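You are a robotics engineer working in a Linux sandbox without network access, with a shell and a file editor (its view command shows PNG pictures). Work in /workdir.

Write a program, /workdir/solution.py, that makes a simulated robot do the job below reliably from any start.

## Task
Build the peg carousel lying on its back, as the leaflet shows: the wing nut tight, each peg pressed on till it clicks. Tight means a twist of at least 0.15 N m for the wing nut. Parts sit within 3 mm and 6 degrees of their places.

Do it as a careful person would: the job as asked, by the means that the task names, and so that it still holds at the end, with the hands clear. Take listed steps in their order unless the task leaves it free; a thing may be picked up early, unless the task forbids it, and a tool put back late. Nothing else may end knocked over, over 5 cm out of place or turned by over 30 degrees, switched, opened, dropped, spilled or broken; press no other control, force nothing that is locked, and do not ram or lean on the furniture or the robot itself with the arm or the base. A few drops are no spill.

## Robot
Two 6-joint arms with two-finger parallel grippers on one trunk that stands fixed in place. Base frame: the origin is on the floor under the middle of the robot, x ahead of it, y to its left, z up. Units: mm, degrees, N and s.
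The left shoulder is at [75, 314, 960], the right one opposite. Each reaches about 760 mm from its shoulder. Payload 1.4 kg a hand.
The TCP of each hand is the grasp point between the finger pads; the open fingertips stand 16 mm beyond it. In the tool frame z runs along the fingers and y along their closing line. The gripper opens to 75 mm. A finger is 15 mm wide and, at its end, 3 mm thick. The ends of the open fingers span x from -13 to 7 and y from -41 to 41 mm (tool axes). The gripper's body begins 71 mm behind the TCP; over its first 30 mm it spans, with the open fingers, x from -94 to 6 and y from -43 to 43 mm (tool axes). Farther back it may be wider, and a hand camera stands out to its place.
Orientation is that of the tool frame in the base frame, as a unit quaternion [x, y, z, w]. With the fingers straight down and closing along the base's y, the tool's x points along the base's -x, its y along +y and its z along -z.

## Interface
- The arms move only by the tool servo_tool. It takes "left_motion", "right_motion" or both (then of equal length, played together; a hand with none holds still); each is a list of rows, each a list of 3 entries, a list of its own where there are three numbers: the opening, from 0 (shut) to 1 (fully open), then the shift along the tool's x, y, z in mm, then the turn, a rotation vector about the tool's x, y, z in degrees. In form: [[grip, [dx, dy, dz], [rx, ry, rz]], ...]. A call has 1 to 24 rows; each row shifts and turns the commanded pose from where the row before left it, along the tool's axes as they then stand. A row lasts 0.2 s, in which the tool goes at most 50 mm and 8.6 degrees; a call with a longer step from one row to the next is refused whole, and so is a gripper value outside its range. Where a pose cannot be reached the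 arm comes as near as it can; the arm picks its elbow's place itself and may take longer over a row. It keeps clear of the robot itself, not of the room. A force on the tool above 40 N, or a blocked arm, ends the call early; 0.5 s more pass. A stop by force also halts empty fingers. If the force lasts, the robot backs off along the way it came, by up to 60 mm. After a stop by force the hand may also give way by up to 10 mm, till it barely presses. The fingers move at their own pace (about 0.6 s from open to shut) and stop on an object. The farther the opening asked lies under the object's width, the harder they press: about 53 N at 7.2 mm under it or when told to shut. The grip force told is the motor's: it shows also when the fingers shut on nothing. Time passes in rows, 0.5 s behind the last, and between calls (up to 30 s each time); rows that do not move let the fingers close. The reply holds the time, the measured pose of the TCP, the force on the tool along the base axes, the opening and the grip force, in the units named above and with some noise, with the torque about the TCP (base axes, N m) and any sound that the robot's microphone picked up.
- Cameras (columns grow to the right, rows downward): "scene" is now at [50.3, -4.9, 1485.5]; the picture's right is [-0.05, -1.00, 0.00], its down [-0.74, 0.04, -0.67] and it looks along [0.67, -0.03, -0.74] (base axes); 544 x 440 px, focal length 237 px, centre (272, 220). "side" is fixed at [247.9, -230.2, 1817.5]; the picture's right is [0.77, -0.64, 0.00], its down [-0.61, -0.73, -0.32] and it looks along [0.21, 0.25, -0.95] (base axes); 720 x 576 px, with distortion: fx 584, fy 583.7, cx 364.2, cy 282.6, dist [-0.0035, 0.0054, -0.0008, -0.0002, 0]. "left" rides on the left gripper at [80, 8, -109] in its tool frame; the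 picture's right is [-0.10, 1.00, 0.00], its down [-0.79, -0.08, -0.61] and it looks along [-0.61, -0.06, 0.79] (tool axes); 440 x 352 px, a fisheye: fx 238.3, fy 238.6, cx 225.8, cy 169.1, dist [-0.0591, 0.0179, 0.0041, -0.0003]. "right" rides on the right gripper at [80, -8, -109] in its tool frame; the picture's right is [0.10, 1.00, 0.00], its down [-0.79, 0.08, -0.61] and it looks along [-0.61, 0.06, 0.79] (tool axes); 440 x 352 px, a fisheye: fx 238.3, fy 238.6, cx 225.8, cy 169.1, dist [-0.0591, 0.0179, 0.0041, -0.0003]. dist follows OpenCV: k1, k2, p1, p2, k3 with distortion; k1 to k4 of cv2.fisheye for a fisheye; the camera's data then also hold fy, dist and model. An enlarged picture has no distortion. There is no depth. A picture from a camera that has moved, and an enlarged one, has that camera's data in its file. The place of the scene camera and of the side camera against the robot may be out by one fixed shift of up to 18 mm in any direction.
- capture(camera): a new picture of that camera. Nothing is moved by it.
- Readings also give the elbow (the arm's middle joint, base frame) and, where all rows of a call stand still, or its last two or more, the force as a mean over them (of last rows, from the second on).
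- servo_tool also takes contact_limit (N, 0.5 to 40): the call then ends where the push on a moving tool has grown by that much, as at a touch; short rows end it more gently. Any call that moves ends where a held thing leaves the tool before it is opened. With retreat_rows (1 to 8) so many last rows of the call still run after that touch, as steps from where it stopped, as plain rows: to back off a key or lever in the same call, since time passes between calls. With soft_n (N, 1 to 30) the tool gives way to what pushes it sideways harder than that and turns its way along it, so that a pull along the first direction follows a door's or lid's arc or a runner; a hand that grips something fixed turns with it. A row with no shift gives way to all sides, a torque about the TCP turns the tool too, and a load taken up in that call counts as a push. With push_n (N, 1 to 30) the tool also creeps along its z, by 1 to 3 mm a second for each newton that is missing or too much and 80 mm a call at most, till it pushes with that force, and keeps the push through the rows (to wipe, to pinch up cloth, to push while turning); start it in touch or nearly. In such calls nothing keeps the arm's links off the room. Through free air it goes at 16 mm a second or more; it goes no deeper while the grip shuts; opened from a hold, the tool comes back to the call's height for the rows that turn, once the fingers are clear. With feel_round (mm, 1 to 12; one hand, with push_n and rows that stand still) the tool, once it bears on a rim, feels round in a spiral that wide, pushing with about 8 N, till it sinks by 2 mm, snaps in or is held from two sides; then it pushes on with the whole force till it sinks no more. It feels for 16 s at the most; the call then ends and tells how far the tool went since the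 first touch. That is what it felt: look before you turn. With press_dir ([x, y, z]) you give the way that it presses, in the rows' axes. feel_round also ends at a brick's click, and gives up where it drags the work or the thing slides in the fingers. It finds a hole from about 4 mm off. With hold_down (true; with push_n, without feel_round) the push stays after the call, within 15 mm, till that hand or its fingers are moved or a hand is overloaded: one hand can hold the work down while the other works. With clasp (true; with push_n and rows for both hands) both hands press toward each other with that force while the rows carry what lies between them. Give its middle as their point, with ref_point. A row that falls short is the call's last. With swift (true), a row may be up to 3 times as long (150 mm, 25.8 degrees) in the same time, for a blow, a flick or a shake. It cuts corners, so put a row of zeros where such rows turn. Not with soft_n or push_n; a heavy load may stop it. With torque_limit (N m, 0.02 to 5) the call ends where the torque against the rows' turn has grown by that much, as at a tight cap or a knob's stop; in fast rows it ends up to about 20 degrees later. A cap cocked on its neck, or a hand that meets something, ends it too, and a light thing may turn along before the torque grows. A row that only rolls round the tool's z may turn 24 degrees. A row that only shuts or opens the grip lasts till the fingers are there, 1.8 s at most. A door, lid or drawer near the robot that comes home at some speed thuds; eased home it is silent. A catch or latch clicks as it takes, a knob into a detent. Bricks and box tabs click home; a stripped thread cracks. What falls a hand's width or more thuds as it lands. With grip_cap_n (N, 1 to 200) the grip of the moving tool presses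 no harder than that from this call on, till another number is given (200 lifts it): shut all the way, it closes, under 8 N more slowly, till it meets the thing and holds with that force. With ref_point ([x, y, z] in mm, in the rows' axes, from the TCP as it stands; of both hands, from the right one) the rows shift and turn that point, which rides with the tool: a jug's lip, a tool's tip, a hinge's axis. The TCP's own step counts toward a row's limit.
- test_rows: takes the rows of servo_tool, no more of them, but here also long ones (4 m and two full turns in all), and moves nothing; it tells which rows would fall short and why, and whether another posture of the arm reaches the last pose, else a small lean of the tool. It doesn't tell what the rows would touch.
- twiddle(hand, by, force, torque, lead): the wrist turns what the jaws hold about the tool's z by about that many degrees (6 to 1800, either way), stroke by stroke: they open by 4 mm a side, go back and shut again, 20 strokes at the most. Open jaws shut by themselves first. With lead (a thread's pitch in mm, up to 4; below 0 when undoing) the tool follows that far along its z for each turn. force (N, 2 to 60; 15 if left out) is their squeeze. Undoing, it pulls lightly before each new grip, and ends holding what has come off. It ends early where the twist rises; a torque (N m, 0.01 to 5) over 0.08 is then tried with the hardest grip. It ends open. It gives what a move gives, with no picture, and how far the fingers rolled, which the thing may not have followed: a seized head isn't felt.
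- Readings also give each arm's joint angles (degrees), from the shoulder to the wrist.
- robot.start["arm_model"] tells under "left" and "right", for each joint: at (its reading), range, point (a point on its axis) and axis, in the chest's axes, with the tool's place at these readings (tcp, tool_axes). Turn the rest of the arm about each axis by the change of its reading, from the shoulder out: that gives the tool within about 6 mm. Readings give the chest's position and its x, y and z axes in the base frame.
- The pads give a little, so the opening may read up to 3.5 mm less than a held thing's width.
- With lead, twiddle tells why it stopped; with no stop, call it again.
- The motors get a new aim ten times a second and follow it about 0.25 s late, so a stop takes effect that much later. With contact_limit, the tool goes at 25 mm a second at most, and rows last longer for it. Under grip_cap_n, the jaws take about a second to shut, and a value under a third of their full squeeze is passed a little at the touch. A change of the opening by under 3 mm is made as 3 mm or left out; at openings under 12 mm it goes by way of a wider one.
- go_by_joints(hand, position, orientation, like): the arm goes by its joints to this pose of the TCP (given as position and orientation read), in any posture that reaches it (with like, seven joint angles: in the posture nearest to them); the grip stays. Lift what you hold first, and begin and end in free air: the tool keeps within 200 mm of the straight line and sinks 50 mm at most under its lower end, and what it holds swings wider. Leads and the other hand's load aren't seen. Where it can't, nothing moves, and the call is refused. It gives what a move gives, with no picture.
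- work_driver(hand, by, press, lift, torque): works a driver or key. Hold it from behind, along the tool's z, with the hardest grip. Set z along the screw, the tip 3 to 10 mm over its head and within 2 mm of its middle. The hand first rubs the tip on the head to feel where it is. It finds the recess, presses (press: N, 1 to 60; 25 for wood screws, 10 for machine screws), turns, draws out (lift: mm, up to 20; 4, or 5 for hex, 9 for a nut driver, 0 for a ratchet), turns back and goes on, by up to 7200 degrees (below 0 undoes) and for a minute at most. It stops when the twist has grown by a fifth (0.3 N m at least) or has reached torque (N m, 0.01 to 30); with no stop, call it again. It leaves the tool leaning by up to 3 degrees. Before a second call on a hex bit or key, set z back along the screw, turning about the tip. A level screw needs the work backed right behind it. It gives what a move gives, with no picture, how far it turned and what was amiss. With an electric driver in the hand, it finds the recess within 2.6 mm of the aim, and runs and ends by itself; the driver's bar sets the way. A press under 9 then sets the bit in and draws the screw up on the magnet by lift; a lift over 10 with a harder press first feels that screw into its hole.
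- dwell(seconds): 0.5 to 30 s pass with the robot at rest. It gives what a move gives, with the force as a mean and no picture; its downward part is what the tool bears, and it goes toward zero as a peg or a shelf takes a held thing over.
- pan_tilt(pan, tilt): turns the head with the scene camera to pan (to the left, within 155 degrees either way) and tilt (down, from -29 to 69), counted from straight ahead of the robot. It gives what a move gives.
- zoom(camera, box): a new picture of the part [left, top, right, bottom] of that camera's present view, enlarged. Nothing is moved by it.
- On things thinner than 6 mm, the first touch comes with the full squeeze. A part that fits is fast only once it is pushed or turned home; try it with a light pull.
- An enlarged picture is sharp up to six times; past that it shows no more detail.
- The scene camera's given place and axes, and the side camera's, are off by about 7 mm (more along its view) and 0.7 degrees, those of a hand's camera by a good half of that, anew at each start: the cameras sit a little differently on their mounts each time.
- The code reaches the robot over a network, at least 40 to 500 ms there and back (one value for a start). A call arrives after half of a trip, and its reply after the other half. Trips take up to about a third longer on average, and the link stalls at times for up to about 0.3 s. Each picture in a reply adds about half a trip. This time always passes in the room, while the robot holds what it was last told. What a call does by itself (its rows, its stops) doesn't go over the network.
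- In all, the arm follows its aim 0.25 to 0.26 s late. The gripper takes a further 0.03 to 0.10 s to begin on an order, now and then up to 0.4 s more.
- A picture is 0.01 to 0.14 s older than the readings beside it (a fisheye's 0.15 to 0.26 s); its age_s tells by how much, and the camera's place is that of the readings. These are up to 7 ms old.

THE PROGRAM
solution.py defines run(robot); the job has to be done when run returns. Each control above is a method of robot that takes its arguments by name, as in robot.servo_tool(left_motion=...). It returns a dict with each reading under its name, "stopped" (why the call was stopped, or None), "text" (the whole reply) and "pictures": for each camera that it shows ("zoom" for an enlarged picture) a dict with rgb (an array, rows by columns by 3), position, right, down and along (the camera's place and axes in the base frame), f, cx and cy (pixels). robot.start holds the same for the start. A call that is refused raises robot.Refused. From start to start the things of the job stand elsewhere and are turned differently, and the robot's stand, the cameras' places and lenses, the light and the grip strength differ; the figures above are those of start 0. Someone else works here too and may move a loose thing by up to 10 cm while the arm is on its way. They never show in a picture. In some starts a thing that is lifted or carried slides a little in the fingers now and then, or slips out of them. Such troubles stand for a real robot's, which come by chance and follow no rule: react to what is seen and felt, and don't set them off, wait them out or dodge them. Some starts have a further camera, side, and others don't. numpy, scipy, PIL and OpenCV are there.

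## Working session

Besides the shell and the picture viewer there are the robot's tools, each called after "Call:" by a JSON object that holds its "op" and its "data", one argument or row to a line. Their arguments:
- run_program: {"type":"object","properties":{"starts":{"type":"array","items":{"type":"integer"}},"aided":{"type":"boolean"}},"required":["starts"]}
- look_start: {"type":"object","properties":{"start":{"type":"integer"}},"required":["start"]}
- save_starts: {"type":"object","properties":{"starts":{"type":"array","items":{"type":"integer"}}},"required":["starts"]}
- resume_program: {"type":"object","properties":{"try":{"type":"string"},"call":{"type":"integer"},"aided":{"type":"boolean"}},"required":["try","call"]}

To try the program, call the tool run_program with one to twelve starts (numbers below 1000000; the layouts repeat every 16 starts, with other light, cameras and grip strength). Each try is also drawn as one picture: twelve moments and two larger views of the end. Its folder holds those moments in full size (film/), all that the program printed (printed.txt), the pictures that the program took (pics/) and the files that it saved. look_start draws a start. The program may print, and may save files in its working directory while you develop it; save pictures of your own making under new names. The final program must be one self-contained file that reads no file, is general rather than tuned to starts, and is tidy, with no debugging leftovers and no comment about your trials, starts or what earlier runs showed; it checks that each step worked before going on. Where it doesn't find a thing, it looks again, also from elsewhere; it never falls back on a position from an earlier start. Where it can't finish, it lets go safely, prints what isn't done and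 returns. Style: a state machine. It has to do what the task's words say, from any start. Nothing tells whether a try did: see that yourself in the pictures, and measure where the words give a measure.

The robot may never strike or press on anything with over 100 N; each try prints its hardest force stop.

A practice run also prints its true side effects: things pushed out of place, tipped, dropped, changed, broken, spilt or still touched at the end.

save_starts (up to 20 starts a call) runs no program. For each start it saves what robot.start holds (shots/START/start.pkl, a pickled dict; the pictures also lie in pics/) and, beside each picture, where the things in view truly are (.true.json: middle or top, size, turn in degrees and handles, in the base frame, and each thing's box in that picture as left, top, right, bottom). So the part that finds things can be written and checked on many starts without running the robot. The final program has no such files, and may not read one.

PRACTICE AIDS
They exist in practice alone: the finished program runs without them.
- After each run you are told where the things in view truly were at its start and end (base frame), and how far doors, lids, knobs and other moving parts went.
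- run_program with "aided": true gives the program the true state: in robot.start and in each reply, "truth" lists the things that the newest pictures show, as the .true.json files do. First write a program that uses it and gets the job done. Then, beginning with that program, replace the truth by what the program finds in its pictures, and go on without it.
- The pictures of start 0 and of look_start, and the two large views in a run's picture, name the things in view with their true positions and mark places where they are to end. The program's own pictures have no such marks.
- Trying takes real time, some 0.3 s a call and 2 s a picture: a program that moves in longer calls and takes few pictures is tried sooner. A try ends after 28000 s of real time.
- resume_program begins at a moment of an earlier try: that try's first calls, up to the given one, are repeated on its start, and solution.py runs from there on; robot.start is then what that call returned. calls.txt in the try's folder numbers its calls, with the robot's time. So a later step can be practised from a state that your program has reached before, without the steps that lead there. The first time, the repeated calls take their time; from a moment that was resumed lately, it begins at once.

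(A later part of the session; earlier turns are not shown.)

```bash
cd /workdir && cat src/j_job.py
```

```text
# ---------------------------------------------------------------------------------------------
# The state machine: each state is a method that returns the next one
# ---------------------------------------------------------------------------------------------
MOST_TROUBLES, MOST_SHIFTS, MOST_STROKES, MOST_PLANS = 6, 6, 36, 120
HOVER, FLEX = 4.5, 0.7
PEG_PRESSES, MOST_LEAD = (8, 13, 17, 20, 23, 26, 29, 32), 140.0
SEARCH_PLACES = np.array([(370, 330), (540, 330), (540, 110), (370, 110)])
TIGHT_TWIST, OVER_WINGS, MOST_CREEP = 0.23, 22.0, 15.0
MOST_SWING, LEAST_SWING, DRAG_SWING = 1.05, 0.65, 0.35
MOST_ROUNDS, SLACK, OVERRUN = 5, 70.0, 1.0
SLIDES = [pose((x, 0, z), about(1, swing)) for x in range(-12, 13, 4) for z in (-4, 0, 4) for swing in (-8, 0, 8)]
PEG_AIMS = (0.3, 0.3, 1.8, -1.2)


class Job:
    def __init__(self, robot):
        self.robot, self.table = robot, Table(robot)
        self.hands = {side: Hand(robot, side) for side in ("left", "right")}
        self.hand = self.hands["left"]
        self.task = self.step = self.part = self.held = self.base = self.turn = None
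        self.stroke = self.home = self.located = None
        self.arm_height, self.touch, self.gripped = TABLE_Z, 0.0, 0.0
        self.troubles = self.shifts = self.strokes = self.plans = self.rounds = 0
        self.twists, self.failed, self.shoved = [0.1], [], False
        self.slack, self.crooked = 0.0, []

    def run(self):
        state = self.survey
        state = DBG.get("state") or state  # dbg
        while state is not None:
            trace("STATE", state.__name__)  # dbg
            checkpoint(self, state)  # dbg
            try:
                state = state()
            except (Trouble, self.robot.Refused) as trouble:
                print(f"{state.__name__}: {trouble}")
                trace("TROUBLE", trouble)  # dbg
                self.troubles += 1
                state = self.recover if self.troubles < MOST_TROUBLES + 3 else None
        undone = [step.kind.name for step in self.table.steps if not step.done or step in self.table.unseen]
        undone += ["tightening the wing nut"] * (not self.table.tight)
        print("Not done: " + ", ".join(undone) if undone else "The carousel is built.")

    # ----- helpers ---------------------------------------------------------------------------
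    @property
    def height(self):
        """A height at which the hand in use, and what it holds, passes over everything."""
        return 850.0 if self.hand.side == "left" and self.table.pending(ARMS) else 905.0

    def site(self):
        return choose_site(self.hands.values() if not self.table.tight else [self.hands[PEGS.side]], self.table)

    def in_hand(self):
        return [(self.step.kind.shape, self.hand.tool @ self.held)] if self.part else []

    def sight(self, shape, guess, radius, others=(), turns=(0,), level=True):
        """Finds an upright thing with the camera of the hand in use."""
        others, fit = list(others) + self.in_hand(), Fit(guess)
        for radius in (radius, radius + 18):
            if not fit.good(0.5):
                view = self.hand.look(shape.around(guess, radius + 8))
                found = find_shape(view, shape, guess, radius, others, turns)
                if radius > 25 and found.good(0.4):
                    view = self.hand.look(shape.around(found.T, 8))
                    found = find_shape(view, shape, found.T, 4, others)
                fit = max(found, fit, key=Fit.merit)
        show(view, [(shape, fit.T)], f"sight {fit.share:.2f}", others)  # dbg
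        if not (fit.good(0.5) or fit.good(0.4, 300)):
            raise Trouble("a part is not where it was seen before")
        T = upright(self.hand.level_by(fit, guess[2, 3]), guess[2, 3]) if level else upright(fit.T, fit.T[2, 3])
        trace("sight", fit.share, fit.count, "raw", (fit.T - guess)[:3, 3], "now", (T - guess)[:2, 3], wrap(yaw_of(T) - yaw_of(guess)), "zero", self.hand.chain.zero)  # dbg
        return T

    def sight_hub(self, radius, turns=(-6, 0, 6)):
        table = self.table
        table.hub = self.sight(table.carousel(), table.hub, radius, turns=turns)

    def sight_nut(self, turns):
        table = self.table
        nut = self.sight(NUT, table.hub @ table.nut.place, 9, turns=turns, level=False)
        table.hub = flat(*nut[:2, 3], TABLE_Z, yaw_of(table.hub))
        table.nut.place = inv(table.hub) @ nut
        return nut

    def close_in(self, kind, grasp):
        """From just short of a grasp, goes in and grips."""
        hand = self.hand
        hand.move(hand.line(backed_off(grasp, 15)), pace=0.2)
        hand.steer(backed_off(grasp, 15), 2.0)
        hand.move(hand.line(grasp), pace=0.12)
        self.take(kind, grasp)

    def take(self, kind, grasp):
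        hand = self.hand
        hand.steer(grasp, 1.2)
        trace("grasp error", (inv(grasp) @ hand.tool)[:3, 3], rotvec(inv(grasp) @ hand.tool))  # dbg
        hand.grip(0)
        self.gripped = hand.width
        trace("width", hand.width)  # dbg
        if not -4.5 < hand.width - kind.width < 2.5:
            raise Trouble(f"the fingers have missed the {kind.name}")

    def pick(self, kind, seats):
        """Takes the loose part that is easiest to bring to one of these seats. Tells whether there was any."""
        table, hand = self.table, self.hand
        parts, grasp = [part for part in table.loose if part.kind.shape is kind.shape], None
        while grasp is None:
            options = [(part, *choose_grasp(hand, table, kind, part, seats, self.failed)) for part in parts]
            if not any(np.isfinite(option[1]) for option in options):
                return False
            part, _, grasp, _, hand.opening = min(options, key=lambda o: o[1] + apart(o[0].T, table.hub) / 200)
            parts.remove(part)
            hand.move(hand.route(backed_off(part.T @ grasp, 60), self.height))
            hand.reset_aim()
            seen = self.sight(kind.shape, part.T, 25, turns=kind.sways)
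            table.correct((seen - part.T)[:3, 3])
            part.T = seen
            _, grasp, held, hand.opening = choose_grasp(hand, table, kind, part, seats, self.failed)
            trace("grasp", kind.name, part.T[:2, 3], _, hand.opening, grasp is not None and rotvec(grasp @ pose(turn=tool_turn(0).T)))  # dbg
        self.failed.append(grasp)
        if row_share(hand.tool, backed_off(part.T @ grasp, 50)) > 2.5:
            hand.move(hand.route(backed_off(part.T @ grasp, 50), self.height))
        hand.move(hand.line(backed_off(part.T @ grasp, 50), backed_off(part.T @ grasp, 28)), pace=0.5)
        hand.steer(backed_off(part.T @ grasp, 28), 5.0)
        part.T = self.sight(kind.shape, part.T, 4, table.strewn(part))
        if apart(part.T, seen) > 12:
            raise Trouble(f"the {kind.name} has moved")
        self.close_in(kind, part.T @ grasp)
        table.loose.remove(part)
        self.part, self.held = part, held @ pose(((inv(hand.tool @ held) @ part.T)[:3, 3] * (1, 0, 1)))
        return True

    def let_go(self, opening, back=30.0):
        hand = self.hand
        hand.relax()
        hand.grip(opening)
        self.held = self.part = None
        hand.clicked = False
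        if back:
            hand.move(hand.line(shifted(hand.tool, back * UP)), pace=0.2)

    def grip_nut(self, least):
        """Takes the nut by its wings, at the first yaw from `least` on that fits them, and tells that yaw."""
        table, hand, (grasp, end) = self.table, self.hand, self.stroke
        nut = table.hub @ table.nut.place
        start = least + (yaw_of(nut) - least) % 180
        now = end + 90 + wrap(yaw_of(hand.tool @ inv(grasp)) - end - 90)
        over = nut[:3, 3] + OVER_WINGS * UP
        hand.move(hand.line(*(flat(*over, yaw) @ grasp for yaw in np.linspace(now, start, 12))), pace=0.85)
        hand.reset_aim()
        nut = self.sight_nut((-8, 0, 8))
        start += wrap(yaw_of(nut) - start, 180)
        hand.move(hand.line(*(flat(*nut[:3, 3] + z * UP, start) @ grasp for z in (OVER_WINGS - 4, 1))), pace=0.15)
        self.take(WINGS, flat(*nut[:3, 3], start) @ grasp)
        return start

    def turn_nut(self, start, goal):
        """Turns the nut, and yields the angle of each piece of the way.

        The hand presses down, so that the table holds the carousel against the twist. The carousel
        creeps meanwhile, so the hand also leans toward where it stood at first."""
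        hand, grasp = self.hand, self.stroke[0]
        axis = (hand.tool @ inv(grasp))[:3, 3]
        homeward = np.clip(self.home - axis, -8, 8) * (1, 1, 0) / 180
        trace("homeward", homeward * 180)  # dbg
        load = (inv(grasp)[:3, 3], -SCREW_PRESS * UP)
        hand.move([hand.joints] * 3, load=load)
        yaws = np.linspace(start, goal, int(abs(start - goal) / 36) + 2)
        for first, last in zip(yaws, yaws[1:]):
            way = [flat(*axis + abs(start - yaw) * homeward, yaw) @ grasp for yaw in np.linspace(first, last, 6)[1:]]
            hand.move([hand.chain.inverse(T) for T in way], 0.85, load)
            yield last - first

    def leave_nut(self):
        table, nut = self.table, self.hand.tool @ inv(self.stroke[0])
        table.nut.place = flat(*table.nut.place[:3, 3], yaw_of(inv(table.hub) @ nut))
        self.let_go(FULL_OPENING, OVER_WINGS + 3)

    def crooked_arms(self, least):
        """The arms that are swung aside by more than this angle, each with a hand that can get at it."""
        hands = sorted(self.hands.values(), key=lambda hand: hand is not self.hand)
        pairs = [(choose_nudge(hands, self.table, arm)[0], arm)
                 for arm, swing in self.table.swings.items() if abs(swing) > least]
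        return [(hand, arm) for first in hands for hand, arm in pairs if hand is first]

    @property
    def seat(self):
        carrier = self.step.carrier
        return self.base @ (inv(carrier.seat) if carrier else pose()) @ self.step.seat @ self.turn

    def measure_held(self, slack):
        """Finds the held part in a close picture, also where it has slid or swung between the pads."""
        hand, kind = self.hand, self.step.kind
        part, others = hand.tool @ self.held, self.table.built()
        view = hand.look(apply(part, kind.focus))
        fit = fit_shape(view, kind.shape, part, slack, others, (20, 12, 8, 5, 3, 2.5))
        if not fit.good(0.7):
            fit = max([fit] + [fit_shape(view, kind.shape, hand.tool @ slide @ self.held, kind.play, others,
                                         (12, 8, 5, 3, 2.5)) for slide in SLIDES], key=Fit.merit)
        show(view, [(kind.shape, fit.T)], f"held {fit.share:.2f}", others)  # dbg
        if not fit.good(0.46, 25):
            raise Trouble(f"the {kind.name} is not to be seen in the fingers")
        trace("held", fit.share, fit.count, (inv(part) @ fit.T)[:3, 3], rotvec(inv(part) @ fit.T))  # dbg
        self.held = inv(hand.tool) @ fit.T

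    def measure_hub(self, first):
        table, hand, others = self.table, self.hand, self.in_hand()
        if first:
            view = hand.look(HUB.around(table.hub, 24))
            fit = find_shape(view, table.carousel(), table.hub, 22, others, (-4, 0, 4), (10, 10, 3, 1, 1, 6))
            show(view, [(table.carousel(), fit.T)], f"first {fit.share:.2f}", others)  # dbg
            table.hub = fit.T
        view = hand.look(HUB.around(table.hub, 6))
        slack = (8, 8, 8, 3, 3, 6) if first else (6, 6, 3, 1, 1, 4)
        fit = find_shape(view, table.carousel(), table.hub, 4, others, (-4, 0, 4), slack)
        show(view, [(table.carousel(), fit.T)], f"hub {fit.share:.2f}", others)  # dbg
        trace("hub fit", fit.share, fit.count)  # dbg
        if not fit.good(0.38):
            raise Trouble("the hub is not where it was seen before")
        self.base = table.hub = hand.level_by(fit, TABLE_Z) if first else fit.T

    def find_arm(self, arm, guess, first):
        """Finds a mounted arm. Its height is not taken from the picture, and its lengthwise place
        only where its end shows, which a peg close over it may hide."""
        others = self.in_hand() + self.table.built(arm)
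        view = self.hand.look(apply(guess, ring(40 if first else 36, ARM_TOP, (ARM_STUD - 16, 0))))

        def best_fit(alongs, asides, slack):
            starts = [guess @ flat(along, aside / 2, 0, 0.3 * aside) for along in alongs for aside in asides]
            return max((fit_shape(view, ARM, T, (slack, 2, 0.1, 0.1, 0.1, 2), others, (12, 8, 5, 3, 2.5))
                        for T in starts), key=Fit.surplus)

        if first:
            fit = best_fit((0, -4, 4, -8, 8), range(-24, 25, 4), 2.0)
        else:
            fit, free = best_fit([0], (0, -3, 3), 0.2), best_fit((0, -2.5, 2.5), (0, -3, 3), 1.5)
            fit = free if free.surplus() > fit.surplus() + 6 else fit
        show(view, [(ARM, fit.T)], f"arm {fit.share:.2f}", others)  # dbg
        trace("arm fit", fit.share, fit.count, (inv(guess @ pose((96, 0, 17))) @ fit.T @ pose((96, 0, 17)))[:2, 3], yaw_of(inv(guess) @ fit.T))  # dbg
        if not fit.good(0.5, 30):
            raise Trouble("an arm is not where it was seen before")
        return fit.T

    def measure_arm(self, first):
        """Finds the arm that is to carry the peg, which has some play in its slot."""
        table, arm = self.table, self.step.carrier
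        T = self.find_arm(arm, upright(table.hub @ arm.place, self.arm_height), first)
        self.base = upright(T, self.arm_height)
        arm.place = arm.seat @ flat(0, 0, 0, np.clip(yaw_of(inv(table.hub @ arm.seat) @ T), -5, 5))
        self.step.place = arm.place @ inv(arm.seat) @ self.step.seat
        table.hub = upright(T @ inv(arm.place), TABLE_Z)

    def feel_arm(self, rise):
        """Takes in that touch has found the arm this much higher than it was thought."""
        self.arm_height = np.clip(self.arm_height + np.clip(rise, -3.5, 3.5), TABLE_Z - 5, TABLE_Z + 4)
        trace("feel", rise, "arm height", self.arm_height)  # dbg

    @property
    def offset(self):
        """The held part's pose from its seat."""
        return inv(self.seat) @ self.hand.tool @ self.held

    def measure(self, first=False, down=False):
        """Finds the held part and what it goes onto, unless it is down on an arm, which it then hides."""
        kind = self.step.kind
        self.measure_held(kind.play if first else np.minimum(kind.play, 1.0))
        if not self.step.carrier:
            self.measure_hub(first)
        elif not down:
            self.measure_arm(first)
        trace("measure off", self.offset[:3, 3], rotvec(self.offset), "base", self.base[2, 3], np.degrees(self.base[:2, 2]), true_offset(self), "zero", self.hand.chain.zero)  # dbg

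    def landing(self, height):
        """The turn of the shoulder alone that brings the part to this height over its seat, and its pose then."""
        hand = self.hand
        turns = np.arange(-5, 8, 0.05)
        poses = [inv(self.seat) @ hand.chain.forward(hand.joints + turn * SHOULDER) @ self.held
< truncated lines 278-365 >
...   """Pushes a tray a little aside, once, where the two leave the carousel too little room."""
        hand, self.shoved = self.hand, True
        start, way = choose_shove(hand, self.table)
        if start is None:
            return self.plan
        hand.opening = 0.0
        hand.move(hand.route(shifted(start, 30 * UP), self.height))
        hand.move(hand.line(shifted(start, 6 * UP)), pace=0.2)
        hand.steer(start, 2.0, (0, 0, FINGER_TIP))
        hand.move(hand.line(shifted(start, way)), pace=0.08)
        trace("shoved", (hand.tool - start)[:3, 3], hand.force)  # dbg
        hand.move(hand.line(shifted(hand.tool, 40 * UP - 0.15 * way)), pace=0.3)
        hand.grip(FULL_OPENING)
        return self.survey

    def shift_hub(self):
        """Puts the hub where there is room, turned so that the next seats can be reached."""
        table, hand = self.table, self.hand
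        self.shifts += 1
        if self.shifts > MOST_SHIFTS:
            raise Trouble("the hub will not stay within reach")
        kind, site = table.handle()[0], self.site()[0]
        grasp, turn = choose_shift(self.hands[self.step.kind.side], [hand], table, site)[1:]
        target = flat(*site, yaw_of(table.hub) + turn)
        trace("shift", hand.side, table.hub[:2, 3], yaw_of(table.hub), "to", target[:2, 3], yaw_of(target), "grasp", rotvec(grasp @ pose(turn=tool_turn(0).T)))  # dbg
        hand.opening = kind.opening
        hand.move(hand.route(backed_off(table.hub @ table.handle()[1] @ grasp, 32), self.height))
        hand.reset_aim()
        self.sight_hub(18)
        if kind is WINGS:
            self.sight_nut((-8, 0, 8))
        self.close_in(kind, table.hub @ table.handle()[1] @ grasp)
        grasp = inv(table.hub) @ hand.tool
        if table.riders():
            way = hub_way(table.hub, site, turn + 3.0 * np.sign(turn) * (kind is HUBS), 20) + [target]
            hand.move(hand.line(*(shifted(hub, -1.0 * UP) @ grasp for hub in way)), pace=0.45)
        else:
            hand.move(hand.route(shifted(target, 12 * UP) @ grasp, hand.tool[2, 3] + 45), pace=0.5)
            hand.move(hand.line(shifted(target, -5 * UP) @ grasp), pace=0.08)
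        table.hub = upright(hand.tool @ inv(grasp), TABLE_Z)
        self.let_go(kind.opening, 45)
        self.sight_hub(16, (-12, -6, 0, 6, 12))
        trace("hub off target", (inv(target) @ table.hub)[:2, 3], yaw_of(inv(target) @ table.hub))  # dbg
        return self.plan

    def fetch(self):
        """Takes a part for the step in hand."""
        kind = self.step.kind
        if not self.pick(kind, kind.variants(self.table.hub @ self.step.seat)):
            return self.rearrange
        self.task = self.carry
        return self.locate if kind is PEGS else self.carry

    def rearrange(self):
        """Takes a part that lies too awkwardly to be mounted from there, to lay it down in a better place."""
        table, hand, kind = self.table, self.hand, self.step.kind
        places = kind in SPARE and easy_places(hand, table, kind, kind.variants(table.hub @ self.step.seat))
        if not (places and self.pick(SPARE[kind], places)):
            raise Trouble(f"no {kind.name} is to be had")
        self.troubles += 1
        points, origin = obstacles(table.strewn()), self.part.T
        self.part.T = min(places, key=lambda T: strain(hand, T @ inv(self.held), SPARE[kind].opening, points)
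                          + kind.shape.distance(T, origin) / 100)
        self.task = self.put_back
        return self.put_back

    def carry(self):
        """Brings the part over its seat, high enough to see what is under it."""
        table, hand, kind = self.table, self.hand, self.step.kind
        seat, points = table.hub @ self.step.seat, obstacles(table.strewn())
        if step_cost(hand, table, table.hub, self.step, self.held) > 16 + 4 * self.shifts:
            return self.plan
        self.turn = min(kind.variants(pose()), key=lambda turn: [
            seat_strain(hand, kind, seat @ turn @ inv(self.held), near) for near in (points, None)])
        self.arm_height = TABLE_Z - 1
        hand.move(hand.route(shifted(seat @ self.turn, (kind.entry + kind.lookout) * UP) @ inv(self.held), self.height))
        return self.look_down

    def look_down(self):
        """From well above the seat, finds how the part lies in the fingers and where it has to go."""
        self.hand.reset_aim()
        self.measure(first=True)
        return self.align

    def align(self):
        """Hovers so that lowering the shoulder alone will put the part on its pin or stud."""
        hand, kind = self.hand, self.step.kind
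        meet = kind.entry + (PEG_AIMS[self.step.tries % len(PEG_AIMS)] if kind is PEGS else -1.0)
        for attempt in range(6):
            entry = self.seat @ pose((0, 0, meet))
            joints = hand.chain.inverse(entry @ inv(self.held))
            lever = np.linalg.norm((entry[:3, 3] - hand.chain.base)[:2]) - SHOULDER_OUT
            hover = hand.chain.forward(joints - SHOULDER * np.degrees((kind.entry + HOVER - meet) / lever))
            if row_share(hand.tool, hover) > 0.2:
                hand.move(hand.line(shifted(hover, 3 * UP)), pace=0.15)
            hand.steer(hover, 0.6 * kind.tolerance, apply(self.held, (0, 0, 0)))
            self.measure()
            off = self.landing(meet)[1]
            trace("landing", off[:2, 3], rotvec(off))  # dbg
            lined_up = np.linalg.norm(off[:2, 3]) < kind.tolerance * (1 + 0.15 * attempt)
            if lined_up and np.abs(rotvec(off)).max() < 2.5 and self.offset[2, 3] > kind.entry + 1.5:
                return self.insert
        raise Trouble(f"the {kind.name} will not line up")

    def insert(self):
        """Lowers the part onto its pin or stud, and looks whether it has gone down."""
        hand, kind = self.hand, self.step.kind
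        hand.clicked = False
        aim = hand.joints
        for turn in (self.landing(kind.entry - 4)[0] + FRICTION_BAND[1] + 0.3, 0.7, 0.7):
            if self.offset[2, 3] > kind.entry - 2:
                hand.send([aim + SHOULDER * turn * share for share in (1 / 3, 2 / 3, 1, 1, 1)])
                aim = aim + SHOULDER * turn
                trace("entered", self.offset[:3, 3], hand.force)  # dbg
        for push in (2, 6):
            if self.offset[2, 3] < kind.entry - 2 or kind is PEGS:
                hand.move(hand.line(shifted(hand.tool, (kind.rest - push - self.offset[2, 3]) * UP)), pace=0.05)
            self.measure(down=True)
            self.touch = self.offset[2, 3]
            if kind is PEGS or not kind.rest + 3.5 < self.touch < kind.entry - 3:
                break
        trace("force", hand.force)  # dbg
        if kind is PEGS:
            return self.press if self.touch < kind.entry + 1 else self.lift_off
        return self.release if self.touch < kind.rest + 3.5 else self.lift_off

    def lift_off(self):
        """Lifts a part that has not gone home, to line it up again."""
        hand, kind = self.hand, self.step.kind
        if kind is PEGS:
            self.feel_arm(self.touch + FLEX - kind.entry)
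        hand.move(hand.line(shifted(hand.tool, (kind.entry + kind.lookout - self.offset[2, 3]) * UP)), 0.15)
        self.step.tries += 1
        if self.step.tries % len(PEG_AIMS) == 0:
            self.table.awkward += [outer_end(self.table.hub, self.step)] * 2
            raise Trouble(f"the {kind.name} will not go down")
        return self.look_down

    def press(self):
        """Presses the peg harder and harder till it clicks."""
        hand = self.hand
        joints = hand.joints
        for force in PEG_PRESSES:
            aim = joints + hand.give(joints, self.held[:3, 3], -force * UP)
            if np.linalg.norm((hand.nominal.forward(aim) - hand.read)[:3, 3]) > MOST_LEAD:
                break
            hand.send([aim] * 3)
            trace("press", force, hand.force, self.offset[:3, 3])  # dbg
            if hand.clicked:
                return self.release
        hand.send([joints] * 3)
        self.measure(down=True)
        home = self.offset[2, 3] < self.touch - 6 and np.linalg.norm(self.offset[:2, 3]) < 3
        return self.release if home else self.lift_off

    def release(self):
        """Lets go, and checks that the part has stayed on its seat."""
        table, hand, step = self.table, self.hand, self.step
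        place = self.seat if step.carrier else hand.tool @ self.held
        self.let_go(step.kind.width + 16, 22)
        table.hub = upright(table.hub, TABLE_Z)
        if step is table.nut:
            step.place = inv(table.hub) @ upright(place, place[2, 3])
        view = hand.look(step.kind.shape.around(place, 8))
        fit = find_shape(view, step.kind.shape, place, 8, table.built(), slack=(4, 4, 4, 3, 3, 6))
        show(view, [(step.kind.shape, fit.T)], f"released {fit.share:.2f}", table.built())  # dbg
        trace("released", fit.share, fit.count, (inv(place) @ fit.T)[:3, 3], rotvec(inv(place) @ fit.T))  # dbg
        step.done = fit.good(0.5, 25) or step.kind is PEGS
        if not fit.good(0.5, 25):
            raise Trouble(f"the {step.kind.name} is not to be seen on its seat")
        self.troubles, self.shifts, self.failed = 0, 0, []
        return self.plan

    def reach_nut(self):
        """Brings the open fingers over the nut."""
        table, hand = self.table, self.hand
        nut = table.hub @ table.nut.place
        grasp, end = self.stroke = choose_stroke([hand], nut[:3, 3])[1:]
        if grasp is None:
            return self.plan
        trace("stroke", hand.side, rotvec(grasp @ pose(turn=tool_turn(90).T)), end)  # dbg
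        hand.opening = FULL_OPENING
        hand.move(hand.route(flat(*nut[:3, 3] + 30 * UP, end + 90) @ grasp, nut[2, 3] + 70))
        self.sight_hub(16)
        self.home = self.sight_nut(range(-90, 90, 10))[:3, 3]
        return self.slacken if self.slack else self.screw

    def screw(self):
        """One stroke that tightens the wing nut."""
        table, hand, end = self.table, self.hand, self.stroke[1]
        self.strokes += 1
        if self.strokes > MOST_STROKES:
            raise Trouble("the wing nut does not get tight")
        for _ in self.turn_nut(self.grip_nut(end + 10), end):
            self.twists.append(hand.twist)
            table.tight = hand.twist - np.median(self.twists) > TIGHT_TWIST
            if table.tight:
                break
        trace("twists", np.array(self.twists[-6:]) * 100, "force", hand.force)  # dbg
        self.leave_nut()
        if table.tight:
            return self.check_arms
        return self.screw if apart(table.hub, pose(self.home)) < MOST_CREEP else self.plan

    def check_arms(self):
        """Looks whether the tight nut has clamped an arm askew. The nut is then to be undone a little or,
        if no hand can get at that arm, given another stroke, which turns the whole carousel."""
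        following, self.troubles = self.survey(), 0
        if self.rounds < MOST_ROUNDS and any(abs(swing) > MOST_SWING for swing in self.table.swings.values()):
            self.table.tight, self.rounds = False, self.rounds + 1
            self.slack = SLACK * bool(self.crooked_arms(MOST_SWING))
        return following

    def slacken(self):
        """One stroke that undoes the nut, till the arms are free to be straightened.

        Tightening will drag the hub round a little under them, which is added to their swings."""
        table, end = self.table, self.stroke[1]
        start = self.grip_nut(end)
        goal = min(start + self.slack + 25, end + 190)
        self.slack = max(0.0, self.slack - sum(self.turn_nut(start, goal)))
        trace("undo", goal - start, self.hand.twist)  # dbg
        self.leave_nut()
        if self.slack:
            return self.slacken
        following = self.survey()
        table.swings = {arm: swing + DRAG_SWING for arm, swing in table.swings.items()}
        self.crooked = self.crooked_arms(LEAST_SWING)
        return following

    def straighten(self):
        """Pushes the end of a crooked arm to the middle of its play, with one of the closing fingers."""
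        table, (hand, arm) = self.table, self.crooked.pop(0)
        grasp = choose_nudge([hand], table, arm)[1]
        if grasp is None:
            return self.plan
        swing, side = flat(0, 0, 0, table.swings[arm]), np.sign(table.swings[arm])
        seat, grasp, hand.opening = table.hub @ arm.seat, shifted(grasp, (0, -3.5 * side, 0)), NUDGES.opening
        hand.move(hand.route(backed_off(seat @ grasp, 35), 830.0))
        hand.reset_aim()
        seat = self.find_arm(arm, seat @ swing, True) @ inv(swing)
        hand.move(hand.line(backed_off(seat @ grasp, 15)), pace=0.3)
        hand.steer(backed_off(seat @ grasp, 15), 2.0)
        hand.move(hand.line(seat @ grasp), pace=0.15)
        hand.steer(seat @ grasp, 1.5)
        seat = self.find_arm(arm, seat @ swing, True) @ inv(swing)
        aside = side * np.sign(grasp[1, 1]) * apply(inv(hand.tool) @ seat, NUDGES.pinch)[1]
        hand.grip(NUDGES.width + 2 * max(aside + OVERRUN, 1.0))
        trace("nudge", table.swings[arm], aside, hand.opening, hand.width)  # dbg
        self.let_go(NUDGES.opening)
        return self.plan

    def put_back(self):
        """Sets the held part down at its place on the tray; a peg goes beside the pin that it stood on."""
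        table, hand, part = self.table, self.hand, self.part
        places = [shifted(part.T, 20 * (part.kind is PEGS) * heading(yaw)) for yaw in ALL_ROUND]
        place = min(places, key=lambda T: tray_gap(table.trays, T[:3, 3]))
        hand.move(hand.route(shifted(place, 12 * UP) @ inv(self.held), self.height))
        hand.steer(shifted(place, 12 * UP) @ inv(self.held), 1.0, self.held[:3, 3])
        hand.move(hand.line(shifted(place, -3 * UP) @ inv(self.held)), pace=0.05)
        self.let_go(hand.width + 16)
        return self.survey if self.troubles < MOST_TROUBLES else self.leave

    def recover(self):
        """After a trouble: keeps a part that is still held for one more look round, else frees the hand."""
        hand, self.slack, self.crooked = self.hand, 0.0, []
        hand.relax()
        if self.part and hand.width > self.gripped - 4:
            if self.part.kind is PEGS and hand.clicked:
                return self.release
            return self.survey if self.troubles == 1 and self.task != self.put_back else self.put_back
        trace("TRUTH", [(t["name"], t["centre"], t["yaw"], t["tilt"]) for _, _, t in true_poses()])  # dbg
        if not hand.opening:
            self.let_go(hand.width + 16)
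        return self.survey if self.troubles < MOST_TROUBLES else self.leave

    def inspect(self):
        """With the hands clear, looks whether every part is in its place."""
        following = self.survey()
        return following if self.table.pending() else None

    def leave(self):
        for hand in self.hands.values():
            hand.park(905.0)


def run(robot):
    Job(robot).run()
```

```bash
cd /workdir && sed -n 275,368p src/j_job.py
```

```text
        hand = self.hand
        turns = np.arange(-5, 8, 0.05)
        poses = [inv(self.seat) @ hand.chain.forward(hand.joints + turn * SHOULDER) @ self.held
                 for turn in turns]
        best = int(np.argmin([abs(T[2, 3] - height) for T in poses]))
        return turns[best], poses[best]

    # ----- states ----------------------------------------------------------------------------
    def survey(self):
        """With both hands aside, finds everything with the head's camera."""
        for hand in self.hands.values():
            hand.park(905.0)
            if hand.opening and not hand.mount_known:
                hand.find_fingers()
        self.located = None
        return self.plan if self.table.survey(self.part and self.part.kind) else self.search

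    def search(self):
        """Looks for what the head has not found with the hands' cameras, from over the table."""
        views = []
        for hand in self.hands.values():
            for x, y in SEARCH_PLACES * (1, np.sign(hand.chain.base[1])):
                over = pose((x, y, TABLE_Z), tool_turn(0, 15))
                hand.move(hand.route(hand.chain.within_reach(backed_off(over, 185)), 905.0))
                views.append(hand.look(ring(140, TABLE_Z, (x, y))))
            hand.park(905.0)
        if not self.table.survey(self.part and self.part.kind, views):
            raise Trouble("the hub or the next part is nowhere to be seen standing")
        return self.plan

    def plan(self):
        """Chooses the next task and the hand for it."""
        table = self.table
        self.plans += 1
        if self.plans > MOST_PLANS:
            self.troubles = max(self.troubles, MOST_TROUBLES)
            raise Trouble("the job makes no headway")
        if self.crooked:
            hand, self.task = self.crooked[0][0], self.straighten
        elif table.nut.done and not table.tight:
            self.step, self.task = table.nut, self.reach_nut
            hand = choose_stroke(self.hands.values(), (table.hub @ table.nut.place)[:3, 3])[0]
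            if hand is None:
                worker = self.hands[NUTS.side]
                hand, self.task = choose_shift(worker, self.hands.values(), table, self.site()[0])[0], self.shift_hub
        elif table.pending():
            kind = table.pending()[0].kind
            hand, self.task = self.hands[kind.side], self.fetch
            options = table.pending(kind) if kind is PEGS else table.pending()[:1]
            held = self.held if self.part and self.part.kind is kind else None
            costs = [step_cost(hand, table, table.hub, step, held) for step in options]
            self.step = options[int(np.argmin(costs))]
            site, loss = self.site()
            trace("plan", kind.name, np.array(costs), table.hub[:2, 3], yaw_of(table.hub), "site", site[:2], loss, "edge", table.edge)  # dbg
            patience = self.shifts + bool(self.part)
            ill_placed = kind in (ARMS, DISCS) and loss > (60 if table.riders() else 12) + 20 * patience
            if not (self.shoved or table.riders()) and tray_gap(table.trays, site) < LEAST_ROOM:
                self.task = self.make_room
            elif (ill_placed and apart(pose(site), table.hub) > 10) or min(costs) > 6 + 4 * patience:
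                hand, self.task = choose_shift(hand, self.hands.values(), table, site)[0], self.shift_hub
            elif held is not None:
                self.task = self.carry
        else:
            return self.inspect
        if self.part and self.task != self.carry:
            hand, self.task = self.hand, self.put_back
        if hand is not self.hand:
            self.hand.park(905.0)
            self.hand = hand
        return self.task if self.located is hand else self.locate

    def locate(self):
        """Finds the hub with the hand's own camera, which ties the head's view to that hand."""
        table, hand, before = self.table, self.hand, self.table.hub
        poses = [pose(before[:3, 3], tool_turn(yaw, pitch)) @ pose((-15, 0, 0))
                 for yaw in ALL_ROUND for pitch in (0, 12, 24, 36)]
        poses = [backed_off(T, (T[2, 3] - self.height) / T[2, 2]) for T in poses]
        hand.move(hand.route(min(poses, key=lambda T: strain(hand, T) + angle_between(-UP, T[:3, 2]) / 10
                                 + abs(hand.chain.inverse(T)[5]) / 50), self.height))
        hand.reset_aim()
        self.sight_hub(48)
        if self.located is not hand:
            table.head_errors.clear()
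            table.correct((table.hub - before)[:3, 3])
        if table.nut.done and not self.part:
            self.sight_nut(NUTS.sways)
        self.located = hand
        return self.task if apart(before, table.hub) < 25 else self.plan

    def make_room(self):
        """Pushes a tray a little aside, once, where the two leave the carousel too little room."""
        hand, self.shoved = self.hand, True
        start, way = choose_shove(hand, self.table)
        if start is None:
```

```bash
cd /workdir && cat src/h_plan.py
```

```text
# ---------------------------------------------------------------------------------------------
# The leaflet's steps, and the choice of grasps
# ---------------------------------------------------------------------------------------------
def block_corners(low, high):
    return np.array(list(itertools.product(*zip(low, high))), float)


class Kind:
    """How one kind of part is handled.

    `pinch` is the point of the part that goes between the pads, `depth` how far beyond the TCP it
    lies then. `entry` is the part's height over its seat when it first touches the pin or stud;
    `lookout` higher, it does not hide that seat from the hand's camera."""

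    def __init__(self, name, shape, side, pinch, depth, yaws, width, opening, period,
                 entry=0.0, tolerance=0.0, rest=0.0, lookout=25.0, play=(4, 1, 4, 1, 4, 1), focus=None,
                 sways=(0,), rolls=(0,), pitches=(0, 8, 12, 16, 19, 22, 25, 28, 34), easy_pitch=90):
        self.name, self.shape, self.side, self.width, self.opening = name, shape, side, width, opening
        self.period, self.entry, self.tolerance, self.rest, self.play = period, entry, tolerance, rest, play
        self.pinch, self.lookout, self.sways = pinch, lookout, sways
        self.focus = block_corners(*focus) if focus else shape.around(pose(), 5)
        self.grasps = [[pose(pinch, tool_turn(yaw, pitch, r)) @ pose((0, 0, -depth)) for r in (roll, 0)]
                       + [0.1 * abs(pitch) + 1.5 * max(0, pitch - easy_pitch) + 0.3 * abs(roll)]
                       for yaw in yaws for pitch in pitches for roll in rolls]

    def variants(self, T):
        """The poses that are as good as this one."""
        return [T @ flat(0, 0, 0, yaw) for yaw in range(0, 360, self.period)]


ALL_ROUND = range(0, 360, 15)
HUBS = Kind("hub", HUB, "left", (0, 0, 32), 6.0, ALL_ROUND, 7.8, 36, 360, pitches=(0, 10, 20, 30, 38, 46))
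ARMS = Kind("arm", ARM, "left", (33, 0, 11), 10.0, [0], 13.8, 29, 360, PIN_TOP - ARM_UNDERSIDE, 0.9,
            focus=((-10, -10, 0), (60, 10, 20)), sways=(-4, 0, 4), rolls=(0, -6, 6, -12, 12, -18, 18))
DISCS = Kind("disc", DISC, "right", (0, 0, 5), 11.5, ALL_ROUND, 54.5, 75, 30, CENTRE_STUD_TOP - ARM_TOP, 1.8,
             lookout=70.0, play=(4, 4, 4, 3, 3, 1), pitches=(0, 8, 14, 18, 21, 24, 27, 30))
NUTS = Kind("wing nut", NUT, "right", (0, 0, 16), 9.0, (90, 270), 42.0, 68, 30,
            CENTRE_STUD_TOP - ARM_TOP - DISC_TOP, 1.0, 7.0, play=(1, 4, 4, 4, 2, 6), sways=range(0, 180, 15),
            pitches=(10, 14, 18, 20, 22, 24, 27, 30))
WINGS = Kind("wing nut", NUT, "right", (0, 0, 16), 9.0, (90, 270), 42.0, 75, 180, pitches=(15, 10, 20, 5, 25, 0, 32))
PEGS = Kind("peg", PEG, "right", (0, 0, 52), 4.0, (0, 180), 12.2, 44, 180, ARM_STUD_TOP - ARM_TOP, 1.1, 7.0,
            lookout=40.0, focus=((-14, -12, -8), (14, 12, 62)), sways=range(0, 180, 20), rolls=(0, -6, 6, -12, 12),
            easy_pitch=16)
NUDGES = Kind("arm", ARM, "right", (88, 0, 13), 11.0, (0, 180), 13.8, 40, 360, rolls=(0, -7, 7, -14, 14),
              pitches=(0, 8, 16, 22, -6, -10))
# Grasps that will not do for mounting a part, but serve to move it out of an awkward place.
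SPARE = {ARMS: Kind("arm", ARM, "left", (48, 0, 11), 10.0, (0, 180), 13.8, 29, 360, sways=ARMS.sways,
                    rolls=(0, -9, 9, -18, 18), pitches=(0, 15, 30)),
         NUTS: Kind("wing nut", NUT, "right", (0, 0, 8), 11.0, (0, 180, -15, 15, 165, 195), 18.0, 32, 180,
                    sways=NUTS.sways, rolls=(0, -9, 9), pitches=(0, -10, 10, -20, 20, 30))}


class Step:
    """One part's place in the carousel, in the hub's frame, and the step whose part carries it."""

    def __init__(self, kind, seat, carrier=None):
        self.kind, self.seat, self.place, self.carrier = kind, seat, seat, carrier
        self.done, self.tries = False, 0


def leaflet_steps():
    arms = [Step(ARMS, flat(0, 0, 0, slot) @ pose((PIN_RADIUS, 0, 0))) for slot in SLOT_ORDER]
    middle = [Step(DISCS, pose((0, 0, ARM_TOP))), Step(NUTS, pose((0, 0, ARM_TOP + DISC_TOP)))]
    return arms + middle + [Step(PEGS, arm.seat @ pose((ARM_STUD, 0, ARM_TOP)), arm) for arm in arms]


def block(low, high):
    return Solid(block_corners(low, high), HIDDEN, spacing=16)


HAND_BODY = [block((-94, -58, -105), (8, 58, -59)), block((-82, -38, -200), (-6, 38, -105)),
             block((66, -24, -136), (104, 24, -98)), block((-6, -16, -132), (70, 16, -112))]
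BARE_FINGERS = {side: finger_shape(side, HIDDEN) for side in (-1, 1)}
HAND_POINTS = np.vstack([solid.edges[:, 0] for solid in HAND_BODY] + [OPEN_FINGERS.outline])
RIM_POINTS = np.array([about(2, side) @ (TRAY_HALF - 2, along, TRAY_RIM)
                       for side in range(0, 360, 90) for along in range(-126, 127, 6)])
TRUNK_FRONT, TRUNK_TOP, NARROW_PLAY = 165.0, 863.0, 9.0
PEG_PRESS, SCREW_PRESS = 26.0, 24.0
LEAST_ROOM, RUN_UP, SHOVE, FINGER_TIP = 135.0, 22.0, 32.0, 16.0


def trunk_gap(T):
    """How far the hand stays from the robot's trunk. The robot follows no aim that lies inside it."""
    points = apply(T, HAND_POINTS)
    return np.maximum(points[:, 0] - TRUNK_FRONT, points[:, 2] - TRUNK_TOP).min()


def obstacles(things, trays=()):
    return np.vstack([np.zeros((0, 3))] + [apply(T, shape.outline) for shape, T in things]
                     + [apply(tray, RIM_POINTS) for tray in trays])


def pegs_among(things):
    return [thing for thing in things if thing[0] is PEG]


def clearance(T, opening, points):
    """About how far the hand at this pose stays from the points and, but for its fingers, the trays."""
    local = apply(inv(T), points)
    local = local[np.linalg.norm(local - (0, 0, -70), axis=1) < 180]
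    gaps = [apply(T, solid.corners)[:, 2].min() - TABLE_Z - 13 for solid in HAND_BODY]
    for solids, y in [(HAND_BODY, 0)] + [(BARE_FINGERS[side], side * opening / 2) for side in (-1, 1)]:
        gaps += [((local - (0, y, 0)) @ solid.planes[:, :3].T + solid.planes[:, 3]).max(1).min(initial=99)
                 for solid in solids]
    return min(gaps)


def strain(hand, T, opening=0.0, points=None):
    """0 for an easy pose, more for one near the arm's limits or near other things, inf for no pose."""
    margin = hand.chain.margin(T)
    if margin < 6:
        return np.inf
    gap = min(trunk_gap(T) - 8, 20 if points is None else clearance(T, opening, points))
    stretch = max(0, 30 - hand.chain.inverse(T)[2])
    return np.inf if gap < 2 else 0.3 * max(0, 22 - margin) + 0.4 * stretch + 0.6 * max(0, 10 - gap)


def seat_strain(hand, kind, T, points=None):
    """The strain at a seat. A peg needs reach to spare, and room for the aim of its press."""
    cost = strain(hand, T, kind.width + 12, points)
    if kind is PEGS and np.isfinite(cost):
        cost += 0.4 * max(0, 35 - hand.chain.inverse(T)[2])
        cost += 0.8 * max(0, 14 - trunk_gap(hand.pressing(T, (0, 0, 50), PEG_PRESS)))
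    return cost


def easiest_grasp(hand, kind, part, opening, points, seats, seat_points, failed):
    best = (np.inf, None, None)
    for grasp, square, cost in sorted(kind.grasps, key=lambda option: option[2]):
        cost += 4 * sum(np.abs(rotvec(inv(grasp) @ other)).max() < 7 for other in failed)
        if cost < best[0] and np.isfinite(strain(hand, part @ grasp)):
            cost += strain(hand, part @ grasp, opening, points)
            if cost < best[0]:
                cost += min(seat_strain(hand, kind, seat @ square, seat_points) for seat in seats)
                best = min(best, (cost, grasp, inv(square)), key=lambda option: option[0])
    return best


def choose_grasp(hand, table, kind, part, seats, failed=()):
    """The easiest way to take a part and put it in one of the seats: cost, grasp, pose in the hand, opening.

    Where room is short the fingers open less, and at worst they slip in past what lies low."""
    things = table.strewn(part) + table.built()
    seat_points = obstacles(table.strewn(part) + pegs_among(table.built()))
    points = obstacles(things, table.trays)
    for extra, opening, near in ((0, kind.opening, points), (10, kind.width + NARROW_PLAY, points),
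                                 (30, kind.width + NARROW_PLAY, obstacles(pegs_among(things)))):
        cost, grasp, held = easiest_grasp(hand, kind, part.T, opening, near, seats, seat_points, failed)
        if grasp is not None:
            break
    return cost + extra, grasp, held, opening


def easy_places(hand, table, kind, seats):
    """Free places on the trays from which a part is easily brought to one of the seats."""
    others = KDTree(obstacles(table.strewn() + table.built())[:, :2])
    places = [tray @ flat(x, y, TRAY_Z - TABLE_Z, yaw) @ pose(-kind.shape.middle * (1, 1, 0))
              for tray in table.trays if tray[1, 3] * hand.chain.base[1] > 0
              for x, y in itertools.product(range(-90, 91, 45), repeat=2) for yaw in range(0, 360, 30)]
    return [T for T in places if tray_gap(table.trays, apply(T, kind.shape.box)).max() < -15
            and others.query(apply(T, kind.shape.outline)[:, :2])[0].min() > 20
            and choose_grasp(hand, table, kind, Part(kind, T), seats)[0] < 9 + seat_cost(hand, kind, seats[0])]


def seat_cost(hand, kind, seat, held=None):
    """How hard it is for a hand to bring a part to this seat, with any grasp or the one it has."""
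    if held is not None:
        return min(seat_strain(hand, kind, variant @ inv(held)) for variant in kind.variants(seat))
    best = np.inf
    for grasp, square, cost in kind.grasps:
        if cost < best and np.array_equal(grasp, square):
            best = min(best, cost + seat_strain(hand, kind, seat @ square))
    return best


def hub_way(start, site, turn, count):
    return [flat(*(start[:3, 3] + share * (site - start[:3, 3])), yaw_of(start) + share * turn)
            for share in np.linspace(0, 1, count)]


def overhang(hub, arms, edge):
    """How far the feet of these arms come too near to the table's edge."""
    return max([0.0] + [edge + 8 - apply(hub @ arm.seat, (ARM_STUD, 0, 0))[0] for arm in arms])


def outer_end(hub, step):
    """Where the part of a step ends on the side away from the hub's middle."""
    return apply(hub @ step.seat, (ARM_LENGTH * (step.kind is ARMS), 0, 0))


def step_cost(hand, table, hub, step, held=None):
    """How hard a step is with the hub at this pose.

    An arm must not come down on a tray, a peg needs the table under its arm's foot, and places
    where a step has failed are better left."""
    if step.carrier and overhang(hub, [step.carrier], table.edge):
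        return np.inf
    end = outer_end(hub, step)
    cost = 1.2 * max(0, 9 - tray_gap(table.trays, end)) * (step.kind is ARMS)
    cost += 4 * sum(np.linalg.norm(end - place) < 30 for place in table.awkward)
    return cost + seat_cost(hand, step.kind, hub @ step.seat, held)


def choose_shift(worker, movers, table, site):
    """Which hand takes the hub, how, and by how much it turns it so that the next seats are in reach.

    It is taken by its stud, or by the nut once that is on, and then only turned the way that tightens."""
    steps = table.pending(table.pending()[0].kind)
    kind, handle = table.handle()
    arms, mounted = table.arms, [arm for arm in table.arms if arm.done]
    points = obstacles(table.strewn() + pegs_among(table.built()))
    options = []
    for turn in range(-180, 181, 5) if kind is HUBS else range(-180 * table.tight, 1, 5):
        way = hub_way(table.hub, site, turn, 12)
        costs = [step_cost(worker, table, way[-1], step) for step in steps[:4 if steps[0] in arms else 6]]
        cost = np.minimum(costs, 12).sum() + 10 * (min(costs if steps[0].carrier else costs[:1]) > 5) + abs(turn) / 200
        if mounted and kind is HUBS:
            swept = max(overhang(hub, mounted, table.edge) for hub in way[2:])
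            cost += abs(turn) / 100 + overhang(way[-1], arms, table.edge) + swept
        options.append((cost, turn))
    best = (np.inf, None, None, None)
    for cost, turn in sorted(options):
        way = hub_way(table.hub, site, turn, 5 if mounted else 2)
        for hand, (grasp, _, extra) in itertools.product(movers, kind.grasps):
            total = cost + extra + (hand is not worker)
            for hub, near in [(hub, None) for hub in way] + [(way[0], points)]:
                if total < best[0]:
                    total += strain(hand, hub @ handle @ grasp, kind.opening, near) / 2
            best = min(best, (total, hand, grasp, turn), key=lambda option: option[0])
    if best[1] is None:
        raise Trouble("the hub is out of reach")
    return best[1:]


def choose_stroke(hands, place):
    """The hand and grasp that can turn the nut by half a turn, and the nut's yaw at the end of such a stroke."""
    def margin(hand, T):
        return min(hand.chain.margin(T), trunk_gap(hand.pressing(T, (0, 0, 25), SCREW_PRESS)) - 16)

    best = (3.0, None, None, None)
    for hand, (rank, (grasp, _, _)) in itertools.product(hands, enumerate(WINGS.grasps[:len(WINGS.grasps) // 2])):
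        margins = [margin(hand, flat(*place, yaw) @ grasp) for yaw in range(0, 360, 10)]
        worst = ndimage.minimum_filter1d(margins, 21, mode="wrap")
        merit = min(worst.max(), 14) - 0.5 * rank + 2 * (hand.side == WINGS.side)
        if worst.max() > 4:
            best = max(best, (merit, hand, grasp, 10 * worst.argmax() - 90), key=lambda option: option[0])
    return best[1:]


def choose_nudge(hands, table, arm):
    """The hand and grasp, if any, that put the fingers astride the end of a mounted arm, well clear of the nut."""
    over_nut = (NUT, shifted(table.hub @ table.nut.place, 8 * UP))
    points = obstacles(table.strewn() + table.built(arm) + [over_nut], table.trays)
    best = (np.inf, None, None)
    for (rank, hand), (grasp, _, extra) in itertools.product(enumerate(hands), NUDGES.grasps):
        cost = 2 * rank + extra + strain(hand, table.hub @ arm.seat @ grasp, NUDGES.opening + 8, points)
        best = min(best, (cost, hand, grasp), key=lambda option: option[0])
    return best[1:]


def tray_gap(trays, places):
    """How far places lie outside the nearest tray; below zero on a tray."""
    gaps = [np.full(np.shape(places)[:-1], 999.0)]
    for tray in trays:
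        out = np.abs(apply(inv(tray), places)[..., :2]) - TRAY_HALF + TRAY_CORNER
        gaps.append(np.linalg.norm(np.maximum(out, 0), axis=-1) + np.minimum(out.max(-1), 0) - TRAY_CORNER)
    return np.min(gaps, axis=0)


def site_costs(hands, table, places):
    """How ill places suit the hub: it needs room for the whole carousel, near to the arms that work on it."""
    room = tray_gap(table.trays, places)
    for shape, T in table.strewn():
        if table.floor_at(T[:3, 3]) == TABLE_Z:
            room = np.minimum(room, np.linalg.norm(places[:, None, :2] - apply(T, shape.box)[:, :2], axis=2).min(1) - 5)
    reach = np.max([np.linalg.norm((places - hand.chain.base)[:, :2], axis=1) for hand in hands], axis=0)
    inset = places[:, 0] - table.edge
    return (reach / 10 + np.maximum(0, reach - 440) ** 2 / 50 + 1.0 * np.maximum(0, 350 - places[:, 0])
            + 1.5 * np.maximum(0, 138 - inset) + 20 * np.maximum(0, 112 - inset)
            + 0.6 * np.maximum(0, 168 - room) + 8 * np.maximum(0, 145 - room))


def choose_shove(hand, table):
    """Where the shut fingers begin to push the left tray outward, and by how much they move."""
    tray = max(table.trays, key=lambda T: T[1, 3])
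    outward = heading(90 + wrap(yaw_of(tray), 90))
    tips = tray[:3, 3] - outward * (TRAY_HALF + RUN_UP) + 5 * UP
    way, points = outward * (RUN_UP + SHOVE), obstacles(table.strewn() + table.built())
    poses = [backed_off(pose(tips, tool_turn(yaw, pitch)), FINGER_TIP)
             for yaw in ALL_ROUND for pitch in (0, 10, 20, 30)]
    costs = [strain(hand, T, 0, points) + strain(hand, shifted(T, way)) + angle_between(-UP, T[:3, 2]) / 10
             for T in poses]
    return poses[np.argmin(costs)] if np.isfinite(min(costs)) else None, way


def choose_site(hands, table):
    """The best place for the hub, and how much worse its present place is."""
    places = np.array([(x, y, TABLE_Z) for x in range(300, 600, 3) for y in range(-261, 262, 3)] + [table.hub[:3, 3]])
    costs = site_costs(hands, table, places)
    return places[costs.argmin()], costs[-1] - costs.min()
```

```bash
cd /workdir && cat runs/053_start180/printed.txt; ls runs/053_start180; sed -n 270,310p runs/053_start180/calls.txt | cut -c1-220
```

```text
shift_hub: a part is not where it was seen before
fetch: the fingers have missed the arm
fetch: a part is not where it was seen before
align: the arm will not line up
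fetch: the fingers have missed the arm
rearrange: no arm is to be had
fetch: the fingers have missed the arm
Not done: arm, disc, wing nut, peg, peg, peg, peg, peg, peg, tightening the wing nut
calls.txt
film
film.png
pics
printed.txt
solution.py
270 405.1 s zoom
271 407.0 s servo_tool
272 408.8 s servo_tool
273 408.9 s zoom
274 409.1 s zoom
275 410.1 s servo_tool
276 411.3 s servo_tool
277 413.0 s servo_tool
278 413.1 s zoom
279 418.1 s servo_tool
280 419.0 s go_by_joints
281 419.1 s zoom
282 420.7 s servo_tool
283 420.8 s zoom
284 422.3 s servo_tool
285 423.6 s servo_tool
286 425.2 s servo_tool
287 426.4 s servo_tool
288 427.6 s servo_tool
289 428.8 s servo_tool
290 429.6 s servo_tool
291 430.6 s servo_tool
292 431.8 s servo_tool
293 433.8 s servo_tool
294 439.2 s servo_tool
295 442.4 s servo_tool
296 443.5 s pan_tilt
297 443.6 s capture
298 443.8 s zoom
299 445.4 s zoom
300 445.6 s zoom
301 445.7 s zoom
302 446.8 s zoom
303 455.4 s servo_tool
304 457.0 s servo_tool
305 457.8 s go_by_joints
306 457.9 s zoom
307 458.5 s zoom
308 464.0 s servo_tool
309 464.8 s go_by_joints
310 464.9 s zoom
```

```bash
cd /workdir && cat /tmp/plain.py; ls dev tools; cat src/z_*.py 2>/dev/null | head -150; cat tools/build.py
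```

```text
import sys; sys.path.insert(0,'/workdir/dev')
from lib import *
def run(robot):
    dev_run(robot)
dev:
__pycache__
base.py
cad.py
cal.py
exp.py
fitall.py
fitall2.py
fitfinger.py
fithub.py
lib.py
t_arm.py
t_arm2.py
t_cal.py
t_cross.py
t_ekf.py
t_hub.py
t_kin.py
t_moved.py
t_nudge.py
t_path.py
t_pegs.py
t_plan.py
t_seats.py
t_stroke.py
t_survey.py
t_swing.py
t_swing2.py
truth.py

tools:
build.py
calls.py
dbg.py
ed.py
lg.sh
mont.py
multi.py
pics.py
plotj.py
reg.py
stiff.py
sw.sh
tab.py
top.py
import glob,re,ast,sys
DOC='''"""Builds the peg carousel: six arms, the locking disc, the wing nut and six pegs, in the leaflet's order.

The head's camera finds the parts. Each hand then finds what it takes, and what that goes onto, with
its own camera, by fitting models of the parts to the edges in enlarged pictures. The class Job, at
the end of this file, is the state machine.
"""
'''
parts=[]
for f in sorted(glob.glob('/workdir/src/[a-y]_*.py')):
    parts.append(''.join(l for l in open(f) if not l.rstrip().endswith('# dbg')).strip('\n'))
text=DOC+'\n\n\n'.join(parts)+'\n'
text=re.sub(r'\n{4,}','\n\n\n',text)
tree=ast.parse(text)
out=sys.argv[1] if len(sys.argv)>1 else '/workdir/final.py'
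open(out,'w').write(text)
print(out,text.count('\n'),'lines; long:',[i+1 for i,l in enumerate(text.split('\n')) if len(l)>120])
import builtins,collections
defined=collections.Counter(); used=collections.Counter(); attr_set=set(); attr_get=set()
for n in ast.walk(tree):
    if isinstance(n,ast.Name): (used if isinstance(n.ctx,ast.Load) else defined)[n.id]+=1
    elif isinstance(n,(ast.FunctionDef,ast.ClassDef)): defined[n.name]+=1
    elif isinstance(n,ast.arg): defined[n.arg]+=1
    elif isinstance(n,ast.alias): defined[n.asname or n.name]+=1
    elif isinstance(n,ast.ExceptHandler) and n.name: defined[n.name]+=1
    elif isinstance(n,ast.Attribute): (attr_get if isinstance(n.ctx,ast.Load) else attr_set).add(n.attr)
print('undefined',[k for k in used if k not in defined and not hasattr(builtins,k)])
print('unused',[k for k in defined if k not in used and k not in attr_get and k not in('_','run','__init__')],'attrs',sorted(attr_set-attr_get))
```

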